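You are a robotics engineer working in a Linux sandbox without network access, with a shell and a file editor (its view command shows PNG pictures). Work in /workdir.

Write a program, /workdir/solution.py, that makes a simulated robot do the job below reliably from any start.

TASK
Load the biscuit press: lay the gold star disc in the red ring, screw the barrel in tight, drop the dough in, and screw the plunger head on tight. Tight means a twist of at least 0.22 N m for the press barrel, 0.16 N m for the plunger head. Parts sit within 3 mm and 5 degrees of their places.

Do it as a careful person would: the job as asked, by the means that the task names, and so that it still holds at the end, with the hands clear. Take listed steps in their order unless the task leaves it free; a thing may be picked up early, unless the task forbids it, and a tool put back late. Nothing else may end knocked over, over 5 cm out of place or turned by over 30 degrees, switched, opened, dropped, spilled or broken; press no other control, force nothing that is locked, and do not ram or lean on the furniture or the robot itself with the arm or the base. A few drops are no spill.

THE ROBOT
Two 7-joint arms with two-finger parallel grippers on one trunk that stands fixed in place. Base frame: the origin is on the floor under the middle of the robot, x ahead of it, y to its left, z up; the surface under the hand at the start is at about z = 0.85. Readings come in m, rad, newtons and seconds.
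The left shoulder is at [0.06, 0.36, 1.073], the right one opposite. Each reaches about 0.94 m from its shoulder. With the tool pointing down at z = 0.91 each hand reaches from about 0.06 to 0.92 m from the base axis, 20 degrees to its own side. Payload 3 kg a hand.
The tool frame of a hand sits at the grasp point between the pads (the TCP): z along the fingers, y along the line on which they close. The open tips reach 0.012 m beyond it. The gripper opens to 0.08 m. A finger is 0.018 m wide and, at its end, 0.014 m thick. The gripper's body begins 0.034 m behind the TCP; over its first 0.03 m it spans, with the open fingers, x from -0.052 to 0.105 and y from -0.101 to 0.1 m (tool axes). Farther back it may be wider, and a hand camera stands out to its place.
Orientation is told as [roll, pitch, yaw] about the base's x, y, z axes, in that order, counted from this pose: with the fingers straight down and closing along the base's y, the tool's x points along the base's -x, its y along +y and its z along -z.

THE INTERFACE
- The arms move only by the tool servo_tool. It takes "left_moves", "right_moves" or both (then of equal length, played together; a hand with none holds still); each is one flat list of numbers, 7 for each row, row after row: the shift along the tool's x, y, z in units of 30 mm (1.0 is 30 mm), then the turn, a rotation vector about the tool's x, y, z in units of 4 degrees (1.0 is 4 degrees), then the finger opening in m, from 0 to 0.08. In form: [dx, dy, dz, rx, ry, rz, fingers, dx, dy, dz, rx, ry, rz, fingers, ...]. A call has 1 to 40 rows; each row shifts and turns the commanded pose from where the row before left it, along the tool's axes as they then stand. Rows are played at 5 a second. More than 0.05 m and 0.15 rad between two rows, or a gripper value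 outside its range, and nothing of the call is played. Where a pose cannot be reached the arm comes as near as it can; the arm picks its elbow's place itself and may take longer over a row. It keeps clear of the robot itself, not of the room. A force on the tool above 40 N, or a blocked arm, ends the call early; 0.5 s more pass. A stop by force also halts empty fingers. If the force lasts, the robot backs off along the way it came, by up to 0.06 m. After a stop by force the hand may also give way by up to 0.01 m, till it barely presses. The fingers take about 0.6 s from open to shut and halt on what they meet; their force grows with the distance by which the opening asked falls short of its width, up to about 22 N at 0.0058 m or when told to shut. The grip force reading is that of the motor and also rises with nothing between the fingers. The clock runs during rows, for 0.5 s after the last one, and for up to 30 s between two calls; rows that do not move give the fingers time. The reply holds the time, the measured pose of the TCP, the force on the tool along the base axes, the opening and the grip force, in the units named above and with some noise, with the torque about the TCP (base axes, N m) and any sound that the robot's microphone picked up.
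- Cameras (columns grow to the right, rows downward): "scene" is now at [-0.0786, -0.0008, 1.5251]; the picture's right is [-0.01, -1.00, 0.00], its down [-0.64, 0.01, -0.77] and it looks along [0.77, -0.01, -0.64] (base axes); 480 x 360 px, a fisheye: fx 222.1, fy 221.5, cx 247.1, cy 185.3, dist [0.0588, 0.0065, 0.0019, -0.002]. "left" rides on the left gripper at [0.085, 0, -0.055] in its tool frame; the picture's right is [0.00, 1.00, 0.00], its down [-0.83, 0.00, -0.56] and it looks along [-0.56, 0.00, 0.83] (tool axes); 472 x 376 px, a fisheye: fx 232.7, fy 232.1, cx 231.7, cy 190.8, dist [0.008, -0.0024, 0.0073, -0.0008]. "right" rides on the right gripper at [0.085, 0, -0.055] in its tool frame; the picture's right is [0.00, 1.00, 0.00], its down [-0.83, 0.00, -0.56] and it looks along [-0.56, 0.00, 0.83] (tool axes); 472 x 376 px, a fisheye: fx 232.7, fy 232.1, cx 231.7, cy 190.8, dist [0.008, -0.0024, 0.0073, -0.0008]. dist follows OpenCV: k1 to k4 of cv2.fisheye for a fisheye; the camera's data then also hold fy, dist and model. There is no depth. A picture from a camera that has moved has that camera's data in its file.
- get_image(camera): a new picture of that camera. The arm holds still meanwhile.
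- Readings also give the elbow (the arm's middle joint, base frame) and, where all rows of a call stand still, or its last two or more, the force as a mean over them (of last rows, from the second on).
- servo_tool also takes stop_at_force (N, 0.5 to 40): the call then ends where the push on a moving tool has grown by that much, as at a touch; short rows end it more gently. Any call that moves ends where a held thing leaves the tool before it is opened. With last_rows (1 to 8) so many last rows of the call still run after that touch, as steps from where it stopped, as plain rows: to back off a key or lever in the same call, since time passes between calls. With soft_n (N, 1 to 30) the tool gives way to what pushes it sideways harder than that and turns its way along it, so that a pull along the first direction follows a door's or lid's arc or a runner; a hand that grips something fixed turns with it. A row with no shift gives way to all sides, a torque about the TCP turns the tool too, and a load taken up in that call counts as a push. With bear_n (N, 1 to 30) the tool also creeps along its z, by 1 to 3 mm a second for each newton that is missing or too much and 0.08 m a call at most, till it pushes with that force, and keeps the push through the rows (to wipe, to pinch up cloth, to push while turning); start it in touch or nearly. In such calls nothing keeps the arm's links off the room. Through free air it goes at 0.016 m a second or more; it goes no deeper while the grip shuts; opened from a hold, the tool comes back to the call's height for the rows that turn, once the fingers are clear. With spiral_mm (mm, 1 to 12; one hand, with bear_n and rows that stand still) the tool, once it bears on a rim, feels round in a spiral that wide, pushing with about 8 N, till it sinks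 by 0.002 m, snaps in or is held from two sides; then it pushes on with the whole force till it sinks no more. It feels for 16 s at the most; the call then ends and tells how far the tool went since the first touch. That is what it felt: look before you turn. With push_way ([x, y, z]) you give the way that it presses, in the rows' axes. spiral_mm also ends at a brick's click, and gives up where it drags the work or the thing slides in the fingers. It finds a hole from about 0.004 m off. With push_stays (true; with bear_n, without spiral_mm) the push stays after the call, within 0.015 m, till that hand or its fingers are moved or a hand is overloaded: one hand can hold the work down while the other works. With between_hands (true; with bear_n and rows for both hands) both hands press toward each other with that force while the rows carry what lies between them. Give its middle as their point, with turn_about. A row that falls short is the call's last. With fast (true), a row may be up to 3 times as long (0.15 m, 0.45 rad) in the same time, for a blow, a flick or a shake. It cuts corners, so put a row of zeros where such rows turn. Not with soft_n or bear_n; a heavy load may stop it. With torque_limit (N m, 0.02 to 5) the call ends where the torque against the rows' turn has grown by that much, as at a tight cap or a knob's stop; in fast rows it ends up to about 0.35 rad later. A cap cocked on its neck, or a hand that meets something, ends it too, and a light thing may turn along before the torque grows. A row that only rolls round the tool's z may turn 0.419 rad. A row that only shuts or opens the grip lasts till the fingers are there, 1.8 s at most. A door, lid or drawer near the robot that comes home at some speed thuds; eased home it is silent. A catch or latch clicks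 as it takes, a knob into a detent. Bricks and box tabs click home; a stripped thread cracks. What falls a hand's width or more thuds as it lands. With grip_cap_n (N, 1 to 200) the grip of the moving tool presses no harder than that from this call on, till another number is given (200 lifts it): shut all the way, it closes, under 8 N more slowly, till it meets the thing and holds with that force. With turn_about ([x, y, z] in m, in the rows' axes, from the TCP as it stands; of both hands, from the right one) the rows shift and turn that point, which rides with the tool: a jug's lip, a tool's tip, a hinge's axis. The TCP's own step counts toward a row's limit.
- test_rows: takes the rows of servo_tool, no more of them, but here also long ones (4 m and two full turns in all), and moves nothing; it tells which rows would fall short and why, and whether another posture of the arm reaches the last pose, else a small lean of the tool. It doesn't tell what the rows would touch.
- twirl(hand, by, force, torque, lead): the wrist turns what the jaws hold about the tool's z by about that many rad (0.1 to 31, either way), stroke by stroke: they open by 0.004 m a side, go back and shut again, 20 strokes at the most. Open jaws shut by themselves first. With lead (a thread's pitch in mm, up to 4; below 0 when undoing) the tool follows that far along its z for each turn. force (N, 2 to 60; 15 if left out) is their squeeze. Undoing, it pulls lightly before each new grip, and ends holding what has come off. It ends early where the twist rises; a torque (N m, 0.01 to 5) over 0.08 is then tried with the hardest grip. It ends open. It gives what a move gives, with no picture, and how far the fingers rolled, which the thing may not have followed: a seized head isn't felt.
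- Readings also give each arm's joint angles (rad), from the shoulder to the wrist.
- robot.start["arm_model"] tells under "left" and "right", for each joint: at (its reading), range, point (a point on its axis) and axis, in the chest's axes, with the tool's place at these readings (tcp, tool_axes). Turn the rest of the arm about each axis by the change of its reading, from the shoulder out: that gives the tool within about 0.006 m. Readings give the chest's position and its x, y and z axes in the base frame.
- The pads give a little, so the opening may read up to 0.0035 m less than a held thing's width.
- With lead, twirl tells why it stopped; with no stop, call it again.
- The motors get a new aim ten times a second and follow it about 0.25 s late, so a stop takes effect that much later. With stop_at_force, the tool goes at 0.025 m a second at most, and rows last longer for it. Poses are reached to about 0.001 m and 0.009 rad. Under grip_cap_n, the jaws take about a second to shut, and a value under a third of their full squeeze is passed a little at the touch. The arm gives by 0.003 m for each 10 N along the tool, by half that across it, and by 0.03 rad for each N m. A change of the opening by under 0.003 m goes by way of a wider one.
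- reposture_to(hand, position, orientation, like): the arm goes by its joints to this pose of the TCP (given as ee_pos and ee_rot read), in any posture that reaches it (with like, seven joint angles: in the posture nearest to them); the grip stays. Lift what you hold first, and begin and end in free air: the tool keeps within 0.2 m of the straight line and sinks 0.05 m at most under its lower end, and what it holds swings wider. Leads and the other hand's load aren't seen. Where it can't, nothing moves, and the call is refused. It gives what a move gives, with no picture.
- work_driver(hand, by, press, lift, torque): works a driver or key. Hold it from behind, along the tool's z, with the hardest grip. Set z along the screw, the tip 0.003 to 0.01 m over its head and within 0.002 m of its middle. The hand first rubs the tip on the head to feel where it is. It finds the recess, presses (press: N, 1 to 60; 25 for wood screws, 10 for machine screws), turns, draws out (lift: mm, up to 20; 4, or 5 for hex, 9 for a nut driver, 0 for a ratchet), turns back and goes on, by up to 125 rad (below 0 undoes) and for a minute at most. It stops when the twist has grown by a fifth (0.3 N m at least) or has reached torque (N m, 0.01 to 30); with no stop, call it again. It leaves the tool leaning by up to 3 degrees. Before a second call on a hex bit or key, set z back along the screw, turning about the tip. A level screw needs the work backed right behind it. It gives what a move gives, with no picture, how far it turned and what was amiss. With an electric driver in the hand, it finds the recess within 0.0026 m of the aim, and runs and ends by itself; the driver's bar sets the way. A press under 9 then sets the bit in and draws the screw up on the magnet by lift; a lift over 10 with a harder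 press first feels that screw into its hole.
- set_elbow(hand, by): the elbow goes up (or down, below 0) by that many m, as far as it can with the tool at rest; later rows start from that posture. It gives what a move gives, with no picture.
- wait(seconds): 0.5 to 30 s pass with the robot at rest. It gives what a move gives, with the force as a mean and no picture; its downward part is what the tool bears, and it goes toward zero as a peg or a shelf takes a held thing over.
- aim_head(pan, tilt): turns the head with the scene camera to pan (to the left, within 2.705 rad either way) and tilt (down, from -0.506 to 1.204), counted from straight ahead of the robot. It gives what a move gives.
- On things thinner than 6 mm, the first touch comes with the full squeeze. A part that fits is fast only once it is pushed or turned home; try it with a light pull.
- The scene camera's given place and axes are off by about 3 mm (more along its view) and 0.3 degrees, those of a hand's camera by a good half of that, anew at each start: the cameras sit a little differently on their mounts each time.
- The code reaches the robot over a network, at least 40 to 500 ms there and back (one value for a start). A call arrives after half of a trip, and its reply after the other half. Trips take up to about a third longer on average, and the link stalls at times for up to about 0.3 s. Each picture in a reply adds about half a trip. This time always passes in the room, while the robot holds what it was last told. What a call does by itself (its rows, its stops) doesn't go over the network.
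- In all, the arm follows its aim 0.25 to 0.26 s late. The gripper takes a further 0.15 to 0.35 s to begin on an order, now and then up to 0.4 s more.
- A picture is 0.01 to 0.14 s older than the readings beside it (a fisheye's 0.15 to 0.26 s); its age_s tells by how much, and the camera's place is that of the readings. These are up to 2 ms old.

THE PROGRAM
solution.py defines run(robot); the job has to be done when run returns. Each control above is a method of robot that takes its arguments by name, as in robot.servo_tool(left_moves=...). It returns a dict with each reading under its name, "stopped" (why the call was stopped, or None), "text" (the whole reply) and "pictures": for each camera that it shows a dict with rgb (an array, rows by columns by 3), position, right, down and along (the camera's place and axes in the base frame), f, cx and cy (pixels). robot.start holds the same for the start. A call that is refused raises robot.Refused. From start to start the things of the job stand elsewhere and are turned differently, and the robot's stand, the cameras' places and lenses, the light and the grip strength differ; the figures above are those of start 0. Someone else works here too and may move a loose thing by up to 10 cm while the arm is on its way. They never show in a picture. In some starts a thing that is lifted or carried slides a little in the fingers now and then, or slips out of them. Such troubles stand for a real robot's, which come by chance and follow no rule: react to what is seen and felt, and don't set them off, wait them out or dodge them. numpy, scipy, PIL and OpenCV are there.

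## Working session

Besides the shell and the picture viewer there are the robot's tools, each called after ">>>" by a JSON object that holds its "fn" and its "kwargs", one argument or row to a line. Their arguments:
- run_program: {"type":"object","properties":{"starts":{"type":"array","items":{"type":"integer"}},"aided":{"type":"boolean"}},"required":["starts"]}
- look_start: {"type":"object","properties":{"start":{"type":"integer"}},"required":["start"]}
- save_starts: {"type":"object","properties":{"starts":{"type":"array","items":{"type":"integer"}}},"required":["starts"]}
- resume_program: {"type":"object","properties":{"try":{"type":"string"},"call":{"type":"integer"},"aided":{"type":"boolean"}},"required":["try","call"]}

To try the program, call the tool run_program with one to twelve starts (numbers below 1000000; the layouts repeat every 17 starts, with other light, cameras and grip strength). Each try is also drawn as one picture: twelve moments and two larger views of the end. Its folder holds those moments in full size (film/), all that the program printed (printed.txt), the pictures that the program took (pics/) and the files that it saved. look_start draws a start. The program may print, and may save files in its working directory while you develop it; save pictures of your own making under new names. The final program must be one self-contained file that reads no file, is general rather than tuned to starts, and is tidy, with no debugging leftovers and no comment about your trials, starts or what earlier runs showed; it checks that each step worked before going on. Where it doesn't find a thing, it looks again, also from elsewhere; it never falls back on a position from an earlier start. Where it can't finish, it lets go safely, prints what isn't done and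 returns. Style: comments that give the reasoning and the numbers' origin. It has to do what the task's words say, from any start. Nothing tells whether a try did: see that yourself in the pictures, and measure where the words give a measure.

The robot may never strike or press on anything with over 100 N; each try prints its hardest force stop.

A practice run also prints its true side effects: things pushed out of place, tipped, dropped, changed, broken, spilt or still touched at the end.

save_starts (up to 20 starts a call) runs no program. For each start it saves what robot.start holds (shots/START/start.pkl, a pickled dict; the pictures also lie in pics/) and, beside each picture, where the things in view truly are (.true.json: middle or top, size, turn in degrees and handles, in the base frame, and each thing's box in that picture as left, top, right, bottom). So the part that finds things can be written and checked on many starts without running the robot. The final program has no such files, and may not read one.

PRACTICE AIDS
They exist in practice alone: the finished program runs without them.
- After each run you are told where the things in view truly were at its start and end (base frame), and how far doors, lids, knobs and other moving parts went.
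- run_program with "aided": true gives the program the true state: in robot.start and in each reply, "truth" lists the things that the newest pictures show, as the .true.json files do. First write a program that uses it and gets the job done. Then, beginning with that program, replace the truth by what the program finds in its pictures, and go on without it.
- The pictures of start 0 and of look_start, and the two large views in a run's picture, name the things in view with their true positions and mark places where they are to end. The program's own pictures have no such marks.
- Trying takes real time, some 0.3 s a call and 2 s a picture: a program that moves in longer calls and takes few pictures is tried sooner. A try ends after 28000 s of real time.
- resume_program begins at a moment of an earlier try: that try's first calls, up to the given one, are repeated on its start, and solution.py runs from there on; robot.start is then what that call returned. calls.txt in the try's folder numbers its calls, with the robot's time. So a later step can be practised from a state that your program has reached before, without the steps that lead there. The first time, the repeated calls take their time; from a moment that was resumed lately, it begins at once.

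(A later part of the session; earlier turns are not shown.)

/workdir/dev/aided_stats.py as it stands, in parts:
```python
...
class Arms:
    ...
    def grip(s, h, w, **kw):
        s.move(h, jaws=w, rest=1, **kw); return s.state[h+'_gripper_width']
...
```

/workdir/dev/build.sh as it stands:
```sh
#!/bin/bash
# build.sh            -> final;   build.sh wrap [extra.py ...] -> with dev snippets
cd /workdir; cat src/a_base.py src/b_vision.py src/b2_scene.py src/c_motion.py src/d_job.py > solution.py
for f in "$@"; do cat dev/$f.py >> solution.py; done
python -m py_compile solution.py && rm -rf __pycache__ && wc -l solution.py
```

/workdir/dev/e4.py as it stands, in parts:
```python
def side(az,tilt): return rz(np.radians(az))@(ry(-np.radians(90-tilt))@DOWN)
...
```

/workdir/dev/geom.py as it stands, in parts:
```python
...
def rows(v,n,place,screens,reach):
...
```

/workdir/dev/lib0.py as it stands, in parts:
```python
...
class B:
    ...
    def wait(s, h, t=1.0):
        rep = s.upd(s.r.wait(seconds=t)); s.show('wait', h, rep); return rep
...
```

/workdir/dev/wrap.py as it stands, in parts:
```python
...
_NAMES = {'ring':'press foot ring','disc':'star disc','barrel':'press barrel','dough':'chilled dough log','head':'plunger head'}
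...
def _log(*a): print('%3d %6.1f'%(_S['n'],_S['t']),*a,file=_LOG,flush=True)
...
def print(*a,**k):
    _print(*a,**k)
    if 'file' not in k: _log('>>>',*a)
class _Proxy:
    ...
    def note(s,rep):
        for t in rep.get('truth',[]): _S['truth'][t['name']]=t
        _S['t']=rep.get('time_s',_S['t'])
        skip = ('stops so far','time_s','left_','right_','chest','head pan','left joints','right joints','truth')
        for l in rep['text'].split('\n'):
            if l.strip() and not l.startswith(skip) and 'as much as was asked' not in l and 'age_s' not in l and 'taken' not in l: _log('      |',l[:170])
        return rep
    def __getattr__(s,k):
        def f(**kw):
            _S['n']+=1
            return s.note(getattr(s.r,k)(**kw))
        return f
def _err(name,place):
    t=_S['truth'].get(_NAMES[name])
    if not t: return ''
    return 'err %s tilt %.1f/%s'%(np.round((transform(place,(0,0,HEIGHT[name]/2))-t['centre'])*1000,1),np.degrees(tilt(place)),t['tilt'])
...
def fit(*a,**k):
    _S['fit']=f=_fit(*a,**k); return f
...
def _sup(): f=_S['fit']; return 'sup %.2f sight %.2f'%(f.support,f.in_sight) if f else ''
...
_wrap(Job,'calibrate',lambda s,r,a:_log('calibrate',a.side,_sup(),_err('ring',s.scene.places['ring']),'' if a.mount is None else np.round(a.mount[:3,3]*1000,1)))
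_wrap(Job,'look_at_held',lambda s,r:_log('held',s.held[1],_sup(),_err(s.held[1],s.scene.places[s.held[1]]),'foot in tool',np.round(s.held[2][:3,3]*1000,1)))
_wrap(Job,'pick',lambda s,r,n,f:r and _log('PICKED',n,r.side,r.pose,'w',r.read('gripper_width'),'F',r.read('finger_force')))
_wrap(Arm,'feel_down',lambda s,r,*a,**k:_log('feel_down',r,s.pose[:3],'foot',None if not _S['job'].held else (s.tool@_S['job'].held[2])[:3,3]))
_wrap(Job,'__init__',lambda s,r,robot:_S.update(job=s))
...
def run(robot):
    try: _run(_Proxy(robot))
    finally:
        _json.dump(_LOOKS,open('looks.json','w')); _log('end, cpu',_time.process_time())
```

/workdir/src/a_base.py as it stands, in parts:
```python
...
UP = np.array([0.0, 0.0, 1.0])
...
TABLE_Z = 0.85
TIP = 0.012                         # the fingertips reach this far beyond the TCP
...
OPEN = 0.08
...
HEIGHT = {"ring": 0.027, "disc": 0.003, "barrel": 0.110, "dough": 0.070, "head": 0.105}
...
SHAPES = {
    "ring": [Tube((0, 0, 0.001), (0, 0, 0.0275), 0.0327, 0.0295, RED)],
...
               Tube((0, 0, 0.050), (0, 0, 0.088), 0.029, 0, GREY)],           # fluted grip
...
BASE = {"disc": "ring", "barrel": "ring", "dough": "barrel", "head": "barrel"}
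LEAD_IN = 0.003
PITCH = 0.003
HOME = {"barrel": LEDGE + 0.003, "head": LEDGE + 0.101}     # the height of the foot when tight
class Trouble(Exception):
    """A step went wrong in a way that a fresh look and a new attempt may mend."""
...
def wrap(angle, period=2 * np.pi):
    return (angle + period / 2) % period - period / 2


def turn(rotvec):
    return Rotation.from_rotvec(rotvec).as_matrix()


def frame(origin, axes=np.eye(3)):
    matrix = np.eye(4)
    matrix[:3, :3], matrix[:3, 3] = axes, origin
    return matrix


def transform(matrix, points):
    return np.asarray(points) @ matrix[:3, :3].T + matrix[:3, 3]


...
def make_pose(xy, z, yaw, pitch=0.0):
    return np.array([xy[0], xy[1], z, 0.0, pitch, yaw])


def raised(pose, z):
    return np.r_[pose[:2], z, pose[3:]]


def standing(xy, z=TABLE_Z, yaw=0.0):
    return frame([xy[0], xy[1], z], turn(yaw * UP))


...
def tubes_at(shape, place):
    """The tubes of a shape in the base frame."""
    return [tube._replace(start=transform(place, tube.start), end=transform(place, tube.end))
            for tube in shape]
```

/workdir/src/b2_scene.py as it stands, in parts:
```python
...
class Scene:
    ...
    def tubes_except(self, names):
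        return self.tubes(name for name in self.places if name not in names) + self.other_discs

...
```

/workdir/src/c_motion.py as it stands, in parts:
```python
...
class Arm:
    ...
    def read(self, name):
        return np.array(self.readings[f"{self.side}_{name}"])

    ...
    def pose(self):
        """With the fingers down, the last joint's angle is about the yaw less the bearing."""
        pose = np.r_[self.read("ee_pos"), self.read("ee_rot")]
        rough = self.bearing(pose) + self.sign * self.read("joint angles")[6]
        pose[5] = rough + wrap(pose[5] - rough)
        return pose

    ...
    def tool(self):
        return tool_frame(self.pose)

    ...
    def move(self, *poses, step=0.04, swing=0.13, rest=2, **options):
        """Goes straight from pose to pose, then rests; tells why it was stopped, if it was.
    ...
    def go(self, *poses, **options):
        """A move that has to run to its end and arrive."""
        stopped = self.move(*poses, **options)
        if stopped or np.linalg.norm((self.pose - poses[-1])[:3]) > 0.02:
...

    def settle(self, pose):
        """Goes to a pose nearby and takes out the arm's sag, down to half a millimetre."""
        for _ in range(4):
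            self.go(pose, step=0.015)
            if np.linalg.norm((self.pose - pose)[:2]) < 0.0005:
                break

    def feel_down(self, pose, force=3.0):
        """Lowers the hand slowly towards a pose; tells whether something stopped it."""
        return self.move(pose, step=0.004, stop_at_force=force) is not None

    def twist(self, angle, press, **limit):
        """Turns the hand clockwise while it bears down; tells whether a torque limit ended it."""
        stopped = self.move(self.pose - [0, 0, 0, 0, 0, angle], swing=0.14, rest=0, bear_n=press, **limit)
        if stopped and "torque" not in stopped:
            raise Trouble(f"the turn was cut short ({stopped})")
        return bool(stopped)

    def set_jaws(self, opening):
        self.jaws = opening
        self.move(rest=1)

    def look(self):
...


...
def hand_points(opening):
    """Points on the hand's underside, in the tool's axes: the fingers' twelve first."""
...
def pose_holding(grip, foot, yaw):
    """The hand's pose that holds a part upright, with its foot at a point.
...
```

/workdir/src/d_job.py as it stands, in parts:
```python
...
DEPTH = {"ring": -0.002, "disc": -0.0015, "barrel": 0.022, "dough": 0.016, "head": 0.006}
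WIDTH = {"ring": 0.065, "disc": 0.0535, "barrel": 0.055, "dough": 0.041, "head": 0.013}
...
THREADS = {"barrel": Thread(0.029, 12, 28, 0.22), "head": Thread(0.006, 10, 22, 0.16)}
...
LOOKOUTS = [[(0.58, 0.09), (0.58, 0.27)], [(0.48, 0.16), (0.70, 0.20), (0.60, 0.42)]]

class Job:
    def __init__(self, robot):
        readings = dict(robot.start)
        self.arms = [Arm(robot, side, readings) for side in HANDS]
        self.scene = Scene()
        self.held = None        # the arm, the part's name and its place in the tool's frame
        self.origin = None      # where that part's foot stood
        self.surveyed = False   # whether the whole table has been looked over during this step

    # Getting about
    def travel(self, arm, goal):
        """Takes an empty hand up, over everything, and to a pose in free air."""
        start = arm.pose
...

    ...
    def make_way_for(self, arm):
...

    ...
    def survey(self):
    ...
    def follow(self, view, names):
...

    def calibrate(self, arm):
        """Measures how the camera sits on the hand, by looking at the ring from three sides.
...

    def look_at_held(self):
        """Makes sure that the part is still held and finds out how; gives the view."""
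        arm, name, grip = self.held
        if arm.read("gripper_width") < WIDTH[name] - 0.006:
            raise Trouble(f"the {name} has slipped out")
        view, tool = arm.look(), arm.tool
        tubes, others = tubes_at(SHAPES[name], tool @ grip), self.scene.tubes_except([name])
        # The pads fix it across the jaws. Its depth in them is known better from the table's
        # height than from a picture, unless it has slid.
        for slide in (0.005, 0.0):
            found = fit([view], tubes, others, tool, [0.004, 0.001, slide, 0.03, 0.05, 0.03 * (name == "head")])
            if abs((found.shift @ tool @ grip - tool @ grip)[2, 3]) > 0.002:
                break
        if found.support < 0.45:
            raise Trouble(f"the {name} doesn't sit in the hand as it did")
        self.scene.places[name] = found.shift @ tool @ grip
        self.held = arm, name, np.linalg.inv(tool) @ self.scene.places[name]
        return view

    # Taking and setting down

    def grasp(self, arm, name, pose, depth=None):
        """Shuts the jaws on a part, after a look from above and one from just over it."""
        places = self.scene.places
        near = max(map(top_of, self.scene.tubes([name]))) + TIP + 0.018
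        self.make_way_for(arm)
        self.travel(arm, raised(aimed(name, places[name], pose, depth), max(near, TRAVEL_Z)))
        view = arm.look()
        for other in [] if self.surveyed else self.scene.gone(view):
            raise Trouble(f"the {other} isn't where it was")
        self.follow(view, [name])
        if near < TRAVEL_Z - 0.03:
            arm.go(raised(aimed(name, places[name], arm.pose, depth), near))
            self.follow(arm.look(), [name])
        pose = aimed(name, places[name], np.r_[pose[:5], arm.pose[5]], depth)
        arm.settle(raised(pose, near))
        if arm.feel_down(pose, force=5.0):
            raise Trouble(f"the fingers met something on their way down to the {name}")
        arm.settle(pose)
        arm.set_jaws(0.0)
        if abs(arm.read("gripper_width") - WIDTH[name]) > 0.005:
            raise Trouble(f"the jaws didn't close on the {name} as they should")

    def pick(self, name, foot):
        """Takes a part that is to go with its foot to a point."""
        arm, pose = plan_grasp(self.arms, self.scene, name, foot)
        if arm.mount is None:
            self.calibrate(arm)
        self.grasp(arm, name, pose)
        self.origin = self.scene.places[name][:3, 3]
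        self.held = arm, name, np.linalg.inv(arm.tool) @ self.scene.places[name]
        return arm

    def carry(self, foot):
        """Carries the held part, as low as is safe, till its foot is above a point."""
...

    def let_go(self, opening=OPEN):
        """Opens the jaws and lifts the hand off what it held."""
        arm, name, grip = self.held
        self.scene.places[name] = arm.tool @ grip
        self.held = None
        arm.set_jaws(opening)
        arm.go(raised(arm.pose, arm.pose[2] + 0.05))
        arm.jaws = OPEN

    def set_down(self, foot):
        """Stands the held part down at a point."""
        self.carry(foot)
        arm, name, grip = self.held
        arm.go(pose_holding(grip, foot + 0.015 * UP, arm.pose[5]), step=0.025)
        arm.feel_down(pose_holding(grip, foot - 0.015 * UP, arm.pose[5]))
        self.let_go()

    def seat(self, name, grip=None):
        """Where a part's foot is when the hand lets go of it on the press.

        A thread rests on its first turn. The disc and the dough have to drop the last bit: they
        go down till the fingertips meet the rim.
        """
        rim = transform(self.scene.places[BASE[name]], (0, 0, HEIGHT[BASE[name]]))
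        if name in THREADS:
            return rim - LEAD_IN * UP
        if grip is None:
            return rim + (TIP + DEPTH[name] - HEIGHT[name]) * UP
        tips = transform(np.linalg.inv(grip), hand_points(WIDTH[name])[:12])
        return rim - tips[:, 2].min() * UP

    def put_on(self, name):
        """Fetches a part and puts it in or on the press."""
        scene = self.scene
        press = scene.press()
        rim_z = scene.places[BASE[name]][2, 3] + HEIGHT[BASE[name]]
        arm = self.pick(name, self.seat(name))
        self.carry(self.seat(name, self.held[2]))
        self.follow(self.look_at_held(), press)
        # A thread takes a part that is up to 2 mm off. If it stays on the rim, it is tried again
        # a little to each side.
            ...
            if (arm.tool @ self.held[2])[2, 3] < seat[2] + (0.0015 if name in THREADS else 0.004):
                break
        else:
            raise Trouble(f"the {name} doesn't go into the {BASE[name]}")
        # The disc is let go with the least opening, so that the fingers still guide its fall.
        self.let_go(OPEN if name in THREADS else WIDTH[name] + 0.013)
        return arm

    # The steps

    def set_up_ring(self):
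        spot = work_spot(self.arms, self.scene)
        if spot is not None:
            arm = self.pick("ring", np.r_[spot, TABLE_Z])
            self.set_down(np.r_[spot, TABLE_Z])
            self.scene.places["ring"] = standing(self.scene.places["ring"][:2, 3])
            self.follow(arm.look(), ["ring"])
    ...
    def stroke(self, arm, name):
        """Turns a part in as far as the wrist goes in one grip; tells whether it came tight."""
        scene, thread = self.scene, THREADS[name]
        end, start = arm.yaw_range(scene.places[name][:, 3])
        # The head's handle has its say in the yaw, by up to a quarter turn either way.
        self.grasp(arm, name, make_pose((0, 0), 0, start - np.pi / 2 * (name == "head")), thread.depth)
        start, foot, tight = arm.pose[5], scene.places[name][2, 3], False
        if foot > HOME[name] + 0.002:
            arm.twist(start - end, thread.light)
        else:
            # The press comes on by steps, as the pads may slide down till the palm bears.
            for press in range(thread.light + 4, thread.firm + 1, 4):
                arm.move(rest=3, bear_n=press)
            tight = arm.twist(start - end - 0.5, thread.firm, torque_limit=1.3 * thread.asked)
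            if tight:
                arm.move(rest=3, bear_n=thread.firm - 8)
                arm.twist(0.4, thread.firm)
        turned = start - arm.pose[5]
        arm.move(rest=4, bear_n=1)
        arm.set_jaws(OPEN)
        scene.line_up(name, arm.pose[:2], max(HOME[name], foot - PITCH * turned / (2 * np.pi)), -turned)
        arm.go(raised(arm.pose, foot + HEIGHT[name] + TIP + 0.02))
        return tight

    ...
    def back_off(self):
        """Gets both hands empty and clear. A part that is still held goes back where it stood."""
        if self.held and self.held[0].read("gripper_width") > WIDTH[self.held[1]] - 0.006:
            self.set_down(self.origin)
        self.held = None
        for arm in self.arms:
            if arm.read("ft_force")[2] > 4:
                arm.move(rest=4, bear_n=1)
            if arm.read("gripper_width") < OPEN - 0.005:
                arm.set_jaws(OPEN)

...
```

```bash
cd /workdir && python - <<'E'
s=open('src/d_job.py').read()
a=s.index('    def look_at_held(self'); b=s.index('    # Taking and setting down')
s=s[:a]+'''    def fit_held(self, view, slide):
        """Where the view shows the held part in the tool's frame. The pads fix it across the jaws."""
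        name, place = self.held.name, view.tool @ self.held.seen
        found = fit([view], tubes_at(SHAPES[name], place), self.scene.tubes_except([name]), view.tool,
                    [0.004, 0.001, slide, 0.04, 0.06, 0.03 * (name == "head")])
        if found.support < 0.45:
            raise Trouble(f"the {name} doesn't sit in the hand as it should")
        return np.linalg.inv(view.tool) @ found.shift @ place

    def look_at_held(self):
        """Makes sure that the part is still held and finds out if it has slid; gives the view."""
        held = self.held
        if not held.is_there():
            raise Trouble(f"the {held.name} has slipped out")
        view = held.arm.look()
        seen = self.fit_held(view, 0.005)
        held.grip, held.seen = seen @ np.linalg.inv(held.seen) @ held.grip, seen
        self.scene.places[held.name] = held.place()
        return view

'''+s[b:]
s=s.replace('''class Job:
''','''class Held:
    """A part in a hand.

    grip is its place in the tool's frame, and seen is where pictures show it. The two differ by
    up to a millimetre along the line of sight, but by the same in every picture. That is found
    out while the part still stands at a known height, so that even a small slide shows later.
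    """

    def __init__(self, arm, name, place):
        self.arm, self.name, self.origin = arm, name, place[:3, 3]
        self.grip = self.seen = np.linalg.inv(arm.tool) @ place

    def is_there(self):
        return abs(self.arm.read("gripper_width") - WIDTH[self.name]) < 0.005

    def place(self):
        return self.arm.tool @ self.grip

    def pose_at(self, foot):
        return pose_holding(self.grip, foot, self.arm.pose[5])


class Job:
''')
s=s.replace('''        self.held = None        # the arm, the part's name and its place in the tool's frame
        self.origin = None      # where that part's foot stood
''','''        self.held = None
''')
s=s.replace('''        self.origin = self.scene.places[name][:3, 3]
        self.held = arm, name, np.linalg.inv(arm.tool) @ self.scene.places[name]
        return arm
''','''        held = self.held = Held(arm, name, self.scene.places[name])
        view = arm.look()
        held.grip, held.seen = self.fit_held(view, 0.0), self.fit_held(view, 0.005)
        return arm
''')
s=s.replace('''        arm.settle(raised(pose, near))
        if arm.feel_down(pose, force=5.0):''','''        arm.settle(raised(pose, near), 0.002)
        if arm.feel_down(pose, force=5.0):''').replace('''        arm.settle(pose)
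        arm.set_jaws(0.0)''','''        arm.settle(pose, 0.001)
        arm.set_jaws(0.0)''')
s=s.replace('''        arm, name, grip = self.held
        scene = self.scene
''','''        scene, arm, name, grip = self.scene, self.held.arm, self.held.name, self.held.grip
''')
a=s.index('    def let_go(self'); b=s.index('    # The steps')
s=s[:a]+'''    def let_go(self, opening=OPEN):
        """Opens the jaws and lifts the hand off what it held."""
        arm = self.held.arm
        self.scene.places[self.held.name] = self.held.place()
        self.held = None
        arm.set_jaws(opening)
        arm.go(raised(arm.pose, arm.pose[2] + 0.05))
        arm.jaws = OPEN

    def set_down(self, foot):
        """Stands the held part down at a point."""
        self.carry(foot)
        held = self.held
        held.arm.go(held.pose_at(foot + 0.015 * UP), step=0.025)
        held.arm.feel_down(held.pose_at(foot - 0.015 * UP))
        self.let_go()

    def seat(self, name):
        """Where a part's foot is when the hand lets go of it on the press.

        A thread rests on its first turn. The disc and the dough have to drop the last bit: they
        go down till the fingertips meet the rim.
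        """
        rim = transform(self.scene.places[BASE[name]], (0, 0, HEIGHT[BASE[name]]))
        if name in THREADS:
            return rim - LEAD_IN * UP
        if self.held is None:
            return rim + (TIP + DEPTH[name] - HEIGHT[name]) * UP
        tips = transform(np.linalg.inv(self.held.grip), hand_points(WIDTH[name])[:12])
        return rim - tips[:, 2].min() * UP

    def put_on(self, name):
        """Fetches a part and puts it in or on the press."""
        press = self.scene.press()
        arm = self.pick(name, self.seat(name))
        held = self.held
        self.carry(self.seat(name))
        self.follow(self.look_at_held(), press)
        hover = 0.005 + LEAD_IN * (name in THREADS)
        # A thread takes a part that is up to 2 mm off. If it stays on the rim, it is tried again
        # a little to each side.
        for offset in 0.0013 * np.array([(0, 0, 0), (1, 0, 0), (-1, 0, 0), (0, 1, 0), (0, -1, 0)]):
            arm.go(held.pose_at(self.seat(name) + offset + hover * UP), step=0.015)
            self.follow(self.look_at_held(), press)
            seat = self.seat(name) + offset
            arm.settle(held.pose_at(seat + hover * UP), 0.0005)
            arm.feel_down(held.pose_at(seat - 0.008 * UP))
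            if held.place()[2, 3] < seat[2] + (LEAD_IN / 2 if name in THREADS else 0.004):
                break
        else:
            raise Trouble(f"the {name} doesn't go into the {BASE[name]}")
        # The disc and the dough are let go with little opening, so the fingers guide their fall.
        self.let_go(OPEN if name in THREADS else WIDTH[name] + 0.013)
        return arm

'''+s[b:]
a=s.index('        start, foot, tight = arm.pose[5]'); b=s.index('        turned = start - arm.pose[5]')
s=s[:a]+'''        start, foot, tight = arm.pose[5], scene.places[name][2, 3], False
        if foot > HOME[name] + 0.0018:
            # Briskly, but not into the last millimetre: a ring that slips fast judders.
            to_go = 2 * np.pi * (foot - HOME[name] - 0.001) / PITCH
            arm.twist(min(start - end, to_go), thread.light, swing=0.14, limit=0.12)
        else:
            # One stop by twist could come from a jolt, so three in a row are asked for.
            for angle in (start - end - 0.8, 0.4, 0.4):
                # The press comes on by steps, as the pads may slide down till the palm bears.
                for press in range(thread.firm - 12, thread.firm + 1, 6):
                    arm.move(rest=2, bear_n=press)
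                tight = arm.twist(angle, thread.firm, swing=0.07, limit=1.35 * thread.asked)
                if not tight:
                    break
'''+s[b:]
s=s.replace('''        if self.held and self.held[0].read("gripper_width") > WIDTH[self.held[1]] - 0.006:
            self.set_down(self.origin)
''','''        if self.held and self.held.is_there():
            self.set_down(self.held.origin)
''')
open('src/d_job.py','w').write(s)
s=open('src/c_motion.py').read()
a=s.index('    def twist(self'); b=s.index('    def set_jaws')
s=s[:a]+'''    def twist(self, angle, press, swing, limit):
        """Turns the hand clockwise while it bears down; tells whether the twist rose to the limit."""
        stopped = self.move(self.pose - [0, 0, 0, 0, 0, angle], swing=swing, rest=0, bear_n=press,
                            torque_limit=limit)
        return "torque grew" in (stopped or "")

'''+s[b:]
a=s.index('    def settle(self'); b=s.index('    def feel_down')
s=s[:a]+'''    def settle(self, pose, within):
        """Goes to a pose nearby, again and again till the arm's sag is taken out."""
        for _ in range(4):
            error = np.abs(self.pose - pose)
            if np.hypot(*error[:2]) < within and error[2] < 0.002 and error[3:].max() < 0.02:
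                break
            self.go(pose, step=0.015, rest=1)

'''+s[b:]
open('src/c_motion.py','w').write(s)
s=open('dev/wrap.py').read()
s=s.replace("_log('held',s.held[1],_sup(),_err(s.held[1],s.scene.places[s.held[1]]),'foot in tool',np.round(s.held[2][:3,3]*1000,1))","_log('held',s.held.name,_sup(),_err(s.held.name,s.held.place()),'foot in tool',np.round(s.held.grip[:3,3]*1000,1))")
s=s.replace("(s.tool@_S['job'].held[2])[:3,3]","_S['job'].held.place()[:3,3]")
s=s.replace("'F',r.read('finger_force'))","'F',r.read('finger_force'),_sup(),_err(n,s.held.place()),np.round(s.held.grip[:3,3]*1000,1),np.round(s.held.seen[:3,3]*1000,1))")
s=s.replace("""            return s.note(getattr(s.r,k)(**kw))
""","""            t0=_time.time()
            try: return s.note(getattr(s.r,k)(**kw))
            finally: w=_S.setdefault('wall',{}).setdefault(k,[0,0]); w[0]+=1; w[1]+=round(_time.time()-t0,2)
""").replace("_log('end, cpu',_time.process_time())","_log('end, cpu',_time.process_time(),_S.get('wall'))")
s=s.replace("""        _S['t']=rep.get('time_s',_S['t'])
""","""        _S['t']=rep.get('time_s',_S['t'])
        if rep.get('stopped') and 'torque' not in rep['stopped'] and 'grew' not in rep['stopped']: _log('   STOP',rep['stopped'][:150])
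""")
open('dev/wrap.py','w').write(s)
E
grep -h "stopped in" runs/021*/log.txt | sed 's/.*hand): //' | cut -c1-100 | sort | uniq -c
cat > dev/inject.py <<'E'

# ======== dev: fault injection - the jaws open for a moment somewhere along a carry ========
_INJ={'rng':None,'armed':None,'count':{}}
_P={'ring':0.5,'disc':0.8,'barrel':0.7,'dough':0.7,'head':0.7}
_carry=Job.carry
def _carry2(self,foot):
    if _INJ['rng'] is None: _INJ['rng']=np.random.default_rng(int(1e6*abs(self.scene.other_discs[0].start[:2].sum())))
    n=self.held.name
    if _INJ['count'].get(n,0)<1 and _INJ['rng'].random()<_P[n]: _INJ['armed']=n
    _INJ['count'][n]=_INJ['count'].get(n,0)+1
    _carry(self,foot)
Job.carry=_carry2
_ga=_Proxy.__getattr__
def _ga2(s,k):
    f=_ga(s,k)
    def g(**kw):
        n=_INJ['armed']
        if n and k=='servo_tool':
            _INJ['armed']=None; key=[x for x in kw if x.endswith('_moves')][0]; rows=np.array(kw[key]).reshape(-1,7)
            i=int(_INJ['rng'].integers(1,max(2,len(rows)-5))); rows=np.vstack([rows]+[rows[-1:]*0]*min(3,40-len(rows))); rows[i:i+4,6]=min(0.08,WIDTH[n]+0.012); kw[key]=rows.ravel().tolist()
            rep=f(**kw); s.note(s.r.wait(seconds=3)); _S['n']+=2; r2=s.note(s.r.get_image(camera='scene')); t=_S['truth'][_NAMES[n]]
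            print('INJECTED',n,'row',i,'of',len(rows),'from',np.round(_S['job'].held.origin[:2],3),'->',t['centre'],'tilt',t['tilt'],'' if any(x['name']==t['name'] for x in r2['truth']) else '(not in scene view)')
            return rep
        return f(**kw)
    return g
_Proxy.__getattr__=_ga2
E
cat > dev/x_drop.py <<'E'

# ======== dev: drop statistics without assembling ========
def run(robot):
    robot=_Proxy(robot); job=Job(robot); job.survey()
    for k in _P: _P[k]=1
    def truth_places():
        for n in SHAPES:
            t=_S['truth'][_NAMES[n]]
            if t['tilt']<3: job.scene.places[n]=standing(t['centre'][:2],TABLE_Z if t['foot_top_z'][0]<.853 else t['foot_top_z'][0],np.radians(t['yaw']))
    try:
        for a in job.arms: job.calibrate(a)
        xy=job.scene.places['ring'][:2,3]; job.surveyed=True
        for n,z in (('head',.972),('barrel',.874),('dough',.933),('disc',.8845)):
            for k in range(2):
                try:
                    truth_places(); _INJ['count']={}
                    job.pick(n,np.r_[xy,z]); job.carry(np.r_[xy,z])
                except Trouble as e: print('trouble',e); 
                job.held=None; job.back_off()
                t=_S['truth'][_NAMES[n]]
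                if t['tilt']>3 or n=='disc' or t['foot_top_z'][0]>.853: break
            if t['tilt']>3 or n=='disc':
                for arm in job.arms:
                    job.make_way_for(arm)
                    for x,y in LOOKOUTS[0]: job.travel(arm,make_pose((x,arm.sign*y),1.15,0.0)); arm.look()
                t=_S['truth'][_NAMES[n]]; print('   settled',t)
                job.scene.places[n]=standing((2,2)); _S['truth'][_NAMES[n]]=dict(t,tilt=90)
    except Trouble as e: print('trouble',e)
    _json.dump(_LOOKS,open('looks.json','w')); _log('end, cpu',_time.process_time(),_S.get('wall'))
E
dev/build.sh wrap inject x_drop
```

```text
      4 the force on the tool passed its limit at 40 N (the readings are from after the stop); the commanded
      1 the held thing left the tool; the commanded pose is now the measured one
      1 the held thing left the tool; the commanded pose is now the measured one).
      7 the torque grew by the amount asked; the commanded pose is now the measured one
1311 solution.py
```

>>> {"fn": "run_program", "kwargs": {
  "starts": [0,5,10,11],
  "aided": true
}}

```text
start 0: the program ran to its end; ended at 221 s after 115 calls; force stops 0; side effects: none; picture: runs/022_start0/film.png
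truly, at the start (base frame, m): press foot ring middle [0.621, 0.069, 0.863], turned -72.0 degrees; star disc middle [0.644, 0.274, 0.873], turned -89.0 degrees; chilled dough log middle [0.717, -0.154, 0.885], turned -179.0 degrees; press barrel middle [0.559, -0.193, 0.905], turned -160.0 degrees; plunger head middle [0.746, -0.034, 0.902], turned 75.0 degrees; ribbon disc middle [0.645, 0.202, 0.873], turned -89.0 degrees; disc stand middle [0.644, 0.274, 0.861], turned -89.0 degrees; flower disc middle [0.643, 0.346, 0.873], turned -89.0 degrees; dough dish middle [0.568, -0.035, 0.857], turned -90.0 degrees
truly, at the end (base frame, m): press foot ring middle [0.621, 0.068, 0.863], turned -72.0 degrees; star disc middle [0.626, 0.128, 0.856], turned -81.0 degrees; chilled dough log middle [0.66, -0.011, 0.885], turned -146.0 degrees; press barrel middle [0.579, -0.108, 0.905], turned -154.0 degrees; plunger head middle [0.745, -0.035, 0.902], turned 74.0 degrees; flower disc middle [0.643, 0.346, 0.873], turned -89.0 degrees; dough dish middle [0.568, -0.035, 0.857], turned -90.0 degrees; disc stand middle [0.644, 0.274, 0.861], turned -89.0 degrees; pastry brush middle [0.87, -0.35, 0.855], turned -78.0 degrees; ribbon disc middle [0.633, 0.165, 0.863], turned -73.0 degrees
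INJECTED head row 3 of 19 from [ 0.746 -0.033] -> [0.745, -0.036, 0.902] tilt 0 
INJECTED head row 2 of 18 from [ 0.746 -0.034] -> [0.745, -0.035, 0.902] tilt 0 
INJECTED barrel row 6 of 19 from [ 0.559 -0.192] -> [0.579, -0.107, 0.905] tilt 0 
INJECTED barrel row 2 of 16 from [ 0.58  -0.106] -> [0.579, -0.108, 0.905] tilt 0 
INJECTED dough row 8 of 20 from [ 0.718 -0.153] -> [0.668, -0.052, 0.885] tilt 0 
INJECTED dough row 5 of 17 from [ 0.668 -0.052] -> [0.66, -0.011, 0.885] tilt 0 
INJECTED disc row 6 of 17 from [0.645 0.273] -> [0.626, 0.128, 0.856] tilt 10 
   settled {'name': 'star disc', 'centre': [0.626, 0.128, 0.856], 'size': [0.055, 0.055, 0.003], 'yaw': -81.0, 'tilt': 10, 'foot_top_z': [0.849, 0.864]}

start 5: the program ran to its end; ended at 213 s after 118 calls; force stops 0; side effects: none; picture: runs/022_start5/film.png
truly, at the start (base frame, m): press foot ring middle [0.626, -0.08, 0.863], turned 53.0 degrees; star disc middle [0.599, 0.113, 0.873], turned -96.0 degrees; chilled dough log middle [0.499, 0.134, 0.885], turned 48.0 degrees; press barrel middle [0.671, -0.268, 0.905], turned 164.0 degrees; plunger head middle [0.52, -0.325, 0.902], turned 22.0 degrees; ribbon disc middle [0.591, 0.042, 0.873], turned -96.0 degrees; flower disc middle [0.607, 0.185, 0.873], turned -96.0 degrees; disc stand middle [0.599, 0.113, 0.861], turned -96.0 degrees; drying cloth middle [0.852, 0.089, 0.851]; dough dish middle [0.518, -0.185, 0.857], turned -90.0 degrees; tapered steel bowl middle [0.86, -0.18, 0.88], turned -90.0 degrees
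truly, at the end (base frame, m): press foot ring middle [0.637, -0.065, 0.863], turned 52.0 degrees; star disc middle [0.598, 0.114, 0.873], turned -96.0 degrees; chilled dough log middle [0.515, 0.125, 0.885], turned 49.0 degrees; press barrel middle [0.584, -0.125, 0.878], turned -137.0 degrees; plunger head middle [0.708, -0.215, 0.871], turned 88.0 degrees; dough dish middle [0.514, -0.188, 0.857], turned -86.0 degrees; flower disc middle [0.607, 0.185, 0.873], turned -96.0 degrees; tapered steel bowl middle [0.86, -0.18, 0.88], turned -90.0 degrees; ribbon disc middle [0.591, 0.042, 0.873], turned -96.0 degrees; pastry brush middle [0.82, -0.5, 0.855], turned -78.0 degrees; disc stand middle [0.599, 0.113, 0.861], turned -96.0 degrees
INJECTED head row 11 of 22 from [ 0.521 -0.325] -> [0.706, -0.21, 0.871] tilt 107 
   settled {'name': 'plunger head', 'centre': [0.706, -0.21, 0.871], 'size': [0.066, 0.066, 0.105], 'yaw': 89.0, 'tilt': 107, 'foot_top_z': [0.823, 0.92]}
INJECTED barrel row 6 of 16 from [ 0.672 -0.269] -> [0.584, -0.125, 0.878] tilt 90 
   settled {'name': 'press barrel', 'centre': [0.584, -0.125, 0.878], 'size': [0.055, 0.055, 0.11], 'yaw': -137.0, 'tilt': 90, 'foot_top_z': [0.848, 0.907]}
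INJECTED dough row 4 of 20 from [0.501 0.134] -> [0.512, 0.127, 0.885] tilt 0 
INJECTED dough row 1 of 20 from [0.512 0.127] -> [0.515, 0.125, 0.885] tilt 0 
INJECTED disc row 1 of 21 from [0.599 0.114] -> [0.598, 0.114, 0.873] tilt 0 
   settled {'name': 'star disc', 'centre': [0.598, 0.114, 0.873], 'size': [0.055, 0.055, 0.003], 'yaw': -96.0, 'tilt': 0, 'foot_top_z': [0.872, 0.875]}

start 10: the program ran to its end; ended at 239 s after 134 calls; force stops 0; side effects: press head was dropped, not set down; picture: runs/022_start10/film.png
truly, at the start (base frame, m): press foot ring middle [0.675, 0.015, 0.863], turned -119.0 degrees; star disc middle [0.602, 0.219, 0.873], turned -90.0 degrees; chilled dough log middle [0.499, 0.109, 0.885], turned 39.0 degrees; press barrel middle [0.69, -0.108, 0.905], turned 137.0 degrees; plunger head middle [0.552, -0.214, 0.902], turned 153.0 degrees; flower disc middle [0.602, 0.291, 0.873], turned -90.0 degrees; dough dish middle [0.518, -0.035, 0.857], turned -90.0 degrees; disc stand middle [0.602, 0.219, 0.861], turned -90.0 degrees; ribbon disc middle [0.602, 0.147, 0.873], turned -90.0 degrees; pastry brush middle [0.82, -0.35, 0.855], turned -78.0 degrees; drying cloth middle [0.852, 0.238, 0.851]
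truly, at the end (base frame, m): press foot ring middle [0.678, 0.013, 0.863], turned -118.0 degrees; star disc middle [0.656, 0.11, 0.857], turned -82.0 degrees; chilled dough log middle [0.543, 0.042, 0.885], turned 28.0 degrees; press barrel middle [0.762, -0.114, 0.878], turned 5.0 degrees; plunger head middle [0.617, -0.134, 0.871], turned 166.0 degrees; flower disc middle [0.602, 0.291, 0.873], turned -90.0 degrees; dough dish middle [0.518, -0.035, 0.857], turned -90.0 degrees; pastry brush middle [0.82, -0.35, 0.855], turned -78.0 degrees; disc stand middle [0.602, 0.219, 0.861], turned -90.0 degrees; ribbon disc middle [0.609, 0.142, 0.873], turned -93.0 degrees
INJECTED head row 12 of 22 from [ 0.552 -0.214] -> [0.637, -0.052, 0.902] tilt 0 
INJECTED head row 6 of 15 from [ 0.637 -0.052] -> [0.619, -0.133, 0.871] tilt 108 
   settled {'name': 'plunger head', 'centre': [0.619, -0.133, 0.871], 'size': [0.066, 0.066, 0.105], 'yaw': 166.0, 'tilt': 108, 'foot_top_z': [0.823, 0.918]}
INJECTED barrel row 4 of 13 from [ 0.691 -0.109] -> [0.685, -0.06, 0.905] tilt 0 
INJECTED barrel row 3 of 12 from [ 0.684 -0.06 ] -> [0.762, -0.114, 0.878] tilt 90 
   settled {'name': 'press barrel', 'centre': [0.762, -0.114, 0.878], 'size': [0.055, 0.055, 0.11], 'yaw': 5.0, 'tilt': 90, 'foot_top_z': [0.848, 0.907]}
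INJECTED dough row 9 of 18 from [0.5   0.109] -> [0.632, 0.049, 0.885] tilt 0 
trouble the dough isn't where it was
INJECTED disc row 6 of 17 from [0.603 0.218] -> [0.656, 0.11, 0.857] tilt 12 
   settled {'name': 'star disc', 'centre': [0.656, 0.11, 0.857], 'size': [0.055, 0.055, 0.003], 'yaw': -82.0, 'tilt': 12, 'foot_top_z': [0.849, 0.865]}

start 11: the program ran to its end; ended at 260 s after 113 calls; force stops 0; side effects: none; picture: runs/022_start11/film.png
truly, at the start (base frame, m): press foot ring middle [0.591, -0.245, 0.863], turned -9.0 degrees; star disc middle [0.618, 0.178, 0.873], turned -77.0 degrees; chilled dough log middle [0.73, 0.101, 0.885], turned -152.0 degrees; press barrel middle [0.598, 0.006, 0.905], turned 179.0 degrees; plunger head middle [0.753, -0.253, 0.902], turned 126.0 degrees; flower disc middle [0.602, 0.248, 0.873], turned -77.0 degrees; disc stand middle [0.618, 0.178, 0.861], turned -77.0 degrees; ribbon disc middle [0.634, 0.108, 0.873], turned -77.0 degrees; dough dish middle [0.568, -0.085, 0.857], turned -90.0 degrees
truly, at the end (base frame, m): press foot ring middle [0.591, -0.245, 0.863], turned -9.0 degrees; star disc middle [0.607, 0.025, 0.851], turned -82.0 degrees; chilled dough log middle [0.675, -0.078, 0.885], turned -172.0 degrees; press barrel middle [0.627, -0.169, 0.878], turned -130.0 degrees; plunger head middle [0.752, -0.25, 0.902], turned 126.0 degrees; dough dish middle [0.568, -0.085, 0.857], turned -90.0 degrees; flower disc middle [0.602, 0.248, 0.873], turned -77.0 degrees; disc stand middle [0.618, 0.178, 0.861], turned -77.0 degrees; pastry brush middle [0.87, -0.4, 0.855], turned -78.0 degrees
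INJECTED head row 5 of 23 from [ 0.753 -0.253] -> [0.752, -0.252, 0.902] tilt 0 
INJECTED head row 3 of 23 from [ 0.753 -0.252] -> [0.752, -0.25, 0.902] tilt 0 
INJECTED barrel row 7 of 19 from [0.598 0.006] -> [0.642, -0.15, 0.878] tilt 90 
   settled {'name': 'press barrel', 'centre': [0.642, -0.15, 0.878], 'size': [0.055, 0.055, 0.11], 'yaw': -131.0, 'tilt': 90, 'foot_top_z': [0.84, 0.916]}
trouble the dough doesn't sit in the hand as it should
INJECTED dough row 13 of 25 from [0.732 0.101] -> [0.675, -0.078, 0.885] tilt 0 
INJECTED disc row 8 of 25 from [0.619 0.178] -> [0.607, 0.025, 0.851] tilt 0 
   settled {'name': 'star disc', 'centre': [0.607, 0.025, 0.851], 'size': [0.055, 0.055, 0.003], 'yaw': -82.0, 'tilt': 0, 'foot_top_z': [0.85, 0.853]}
```

```bash
cd /workdir; ls; wc -l src/*.py dev/*.py; cat dev/build.sh; cat src/a_base.py
```

```text
dev
pics
runs
shots
solution.py
src
start0
   113 src/a_base.py
   134 src/b2_scene.py
   334 src/b_vision.py
   157 src/c_motion.py
   454 src/d_job.py
   153 dev/aided_quick.py
   161 dev/aided_stats.py
    34 dev/cam.py
    15 dev/data.py
    24 dev/e1.py
    31 dev/e2.py
    18 dev/e3.py
    28 dev/e4.py
    25 dev/e5.py
    16 dev/e6.py
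    54 dev/geom.py
    26 dev/inject.py
    34 dev/kin.py
    78 dev/lib0.py
    14 dev/mont.py
    20 dev/t_detect.py
    32 dev/t_fit.py
    21 dev/t_model.py
    27 dev/t_plan.py
     9 dev/t_tmp.py
    22 dev/vis.py
    64 dev/wrap.py
    29 dev/x_drop.py
    17 dev/x_torque.py
  2144 total
#!/bin/bash
# build.sh            -> final;   build.sh wrap [extra.py ...] -> with dev snippets
cd /workdir; cat src/a_base.py src/b_vision.py src/b2_scene.py src/c_motion.py src/d_job.py > solution.py
for f in "$@"; do cat dev/$f.py >> solution.py; done
python -m py_compile solution.py && rm -rf __pycache__ && wc -l solution.py
"""Load a biscuit press: disc into the ring, barrel in, dough in, plunger head on.

The hand cameras find the parts by fitting models of them, made of tubes, to the edges in the
pictures. One hand works at a time. The press stays on the table, whose friction takes up the
twist while the hand bears down on the part that it screws in.

A hand's pose is [x, y, z, roll, pitch, yaw], with the yaw counted on past half a turn, because
the wrist has ends. A part's place is a 4 x 4 frame at the middle of its foot, z up its axis.
"""
from collections import namedtuple

import cv2
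import numpy as np
from scipy import ndimage
from scipy.spatial.transform import Rotation

UP = np.array([0.0, 0.0, 1.0])
DOWN = np.diag([-1.0, 1.0, -1.0])   # the tool's axes with the fingers straight down
HANDS = ("left", "right")
TABLE_Z = 0.85
TIP = 0.012                         # the fingertips reach this far beyond the TCP
PALM = 0.034                        # the gripper's body begins this far behind it
OPEN = 0.08

# The parts' sizes in m, measured on the parts.
RADIUS = {"ring": 0.033, "disc": 0.0275, "barrel": 0.0275, "dough": 0.021, "head": 0.033}
HEIGHT = {"ring": 0.027, "disc": 0.003, "barrel": 0.110, "dough": 0.070, "head": 0.105}

# Their looks, as tubes that end a little short where an edge is rounded or chamfered. A tube's
# edges are sought in the picture channel that it names; one without a channel only hides things.
GREY, RED, YELLOW = range(3)
Tube = namedtuple("Tube", "start end radius bore channel")
SHAPES = {
    "ring": [Tube((0, 0, 0.001), (0, 0, 0.0275), 0.0327, 0.0295, RED)],
    "disc": [Tube((0, 0, 0.0005), (0, 0, 0.0033), 0.0271, 0, YELLOW)],
    "barrel": [Tube((0, 0, 0.0015), (0, 0, 0.110), 0.0276, 0.0251, GREY),
               Tube((0, 0, 0.050), (0, 0, 0.088), 0.029, 0, GREY)],           # fluted grip
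    "dough": [Tube((0, 0, 0.003), (0, 0, 0.0675), 0.0208, 0, YELLOW)],
    "head": [Tube((0, 0, 0.0012), (0, 0, 0.018), 0.0325, 0, RED),             # cap
             Tube((0, 0, 0.020), (0, 0, 0.091), 0.004, 0, None),              # rod
             Tube((-0.029, 0, 0.099), (0.029, 0, 0.099), 0.0065, 0, RED)],    # handle
}
POST_TOP = TABLE_Z + 0.022          # where the discs lie on their stand
DISC_SPACING = 0.072                # the star disc lies between the other two
LEDGE = TABLE_Z + 0.012             # where it lies in the ring
CLUTTER_TOP = TABLE_Z + 0.062       # the mixing bowl, the tallest thing near that is no part

# Both threads are right-handed. They meet with the upper part 3 mm inside the lower one, and are
# home after three turns.
BASE = {"disc": "ring", "barrel": "ring", "dough": "barrel", "head": "barrel"}
LEAD_IN = 0.003
PITCH = 0.003
HOME = {"barrel": LEDGE + 0.003, "head": LEDGE + 0.101}     # the height of the foot when tight


class Trouble(Exception):
    """A step went wrong in a way that a fresh look and a new attempt may mend."""


class GiveUp(Exception):
    """The job can't be carried on safely."""


def unit(vectors):
    return vectors / (np.linalg.norm(vectors, axis=-1, keepdims=True) + 1e-12)


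def wrap(angle, period=2 * np.pi):
    return (angle + period / 2) % period - period / 2


def turn(rotvec):
    return Rotation.from_rotvec(rotvec).as_matrix()


def frame(origin, axes=np.eye(3)):
    matrix = np.eye(4)
    matrix[:3, :3], matrix[:3, 3] = axes, origin
    return matrix


def transform(matrix, points):
    return np.asarray(points) @ matrix[:3, :3].T + matrix[:3, 3]


def tool_frame(pose):
    return frame(pose[:3], Rotation.from_euler("xyz", pose[3:]).as_matrix() @ DOWN)


def make_pose(xy, z, yaw, pitch=0.0):
    return np.array([xy[0], xy[1], z, 0.0, pitch, yaw])


def raised(pose, z):
    return np.r_[pose[:2], z, pose[3:]]


def standing(xy, z=TABLE_Z, yaw=0.0):
    return frame([xy[0], xy[1], z], turn(yaw * UP))


def heading(vector):
    return np.arctan2(vector[1], vector[0])


def tilt(place):
    return np.arccos(np.clip(place[2, 2], -1, 1))


def tubes_at(shape, place):
    """The tubes of a shape in the base frame."""
    return [tube._replace(start=transform(place, tube.start), end=transform(place, tube.end))
            for tube in shape]
```

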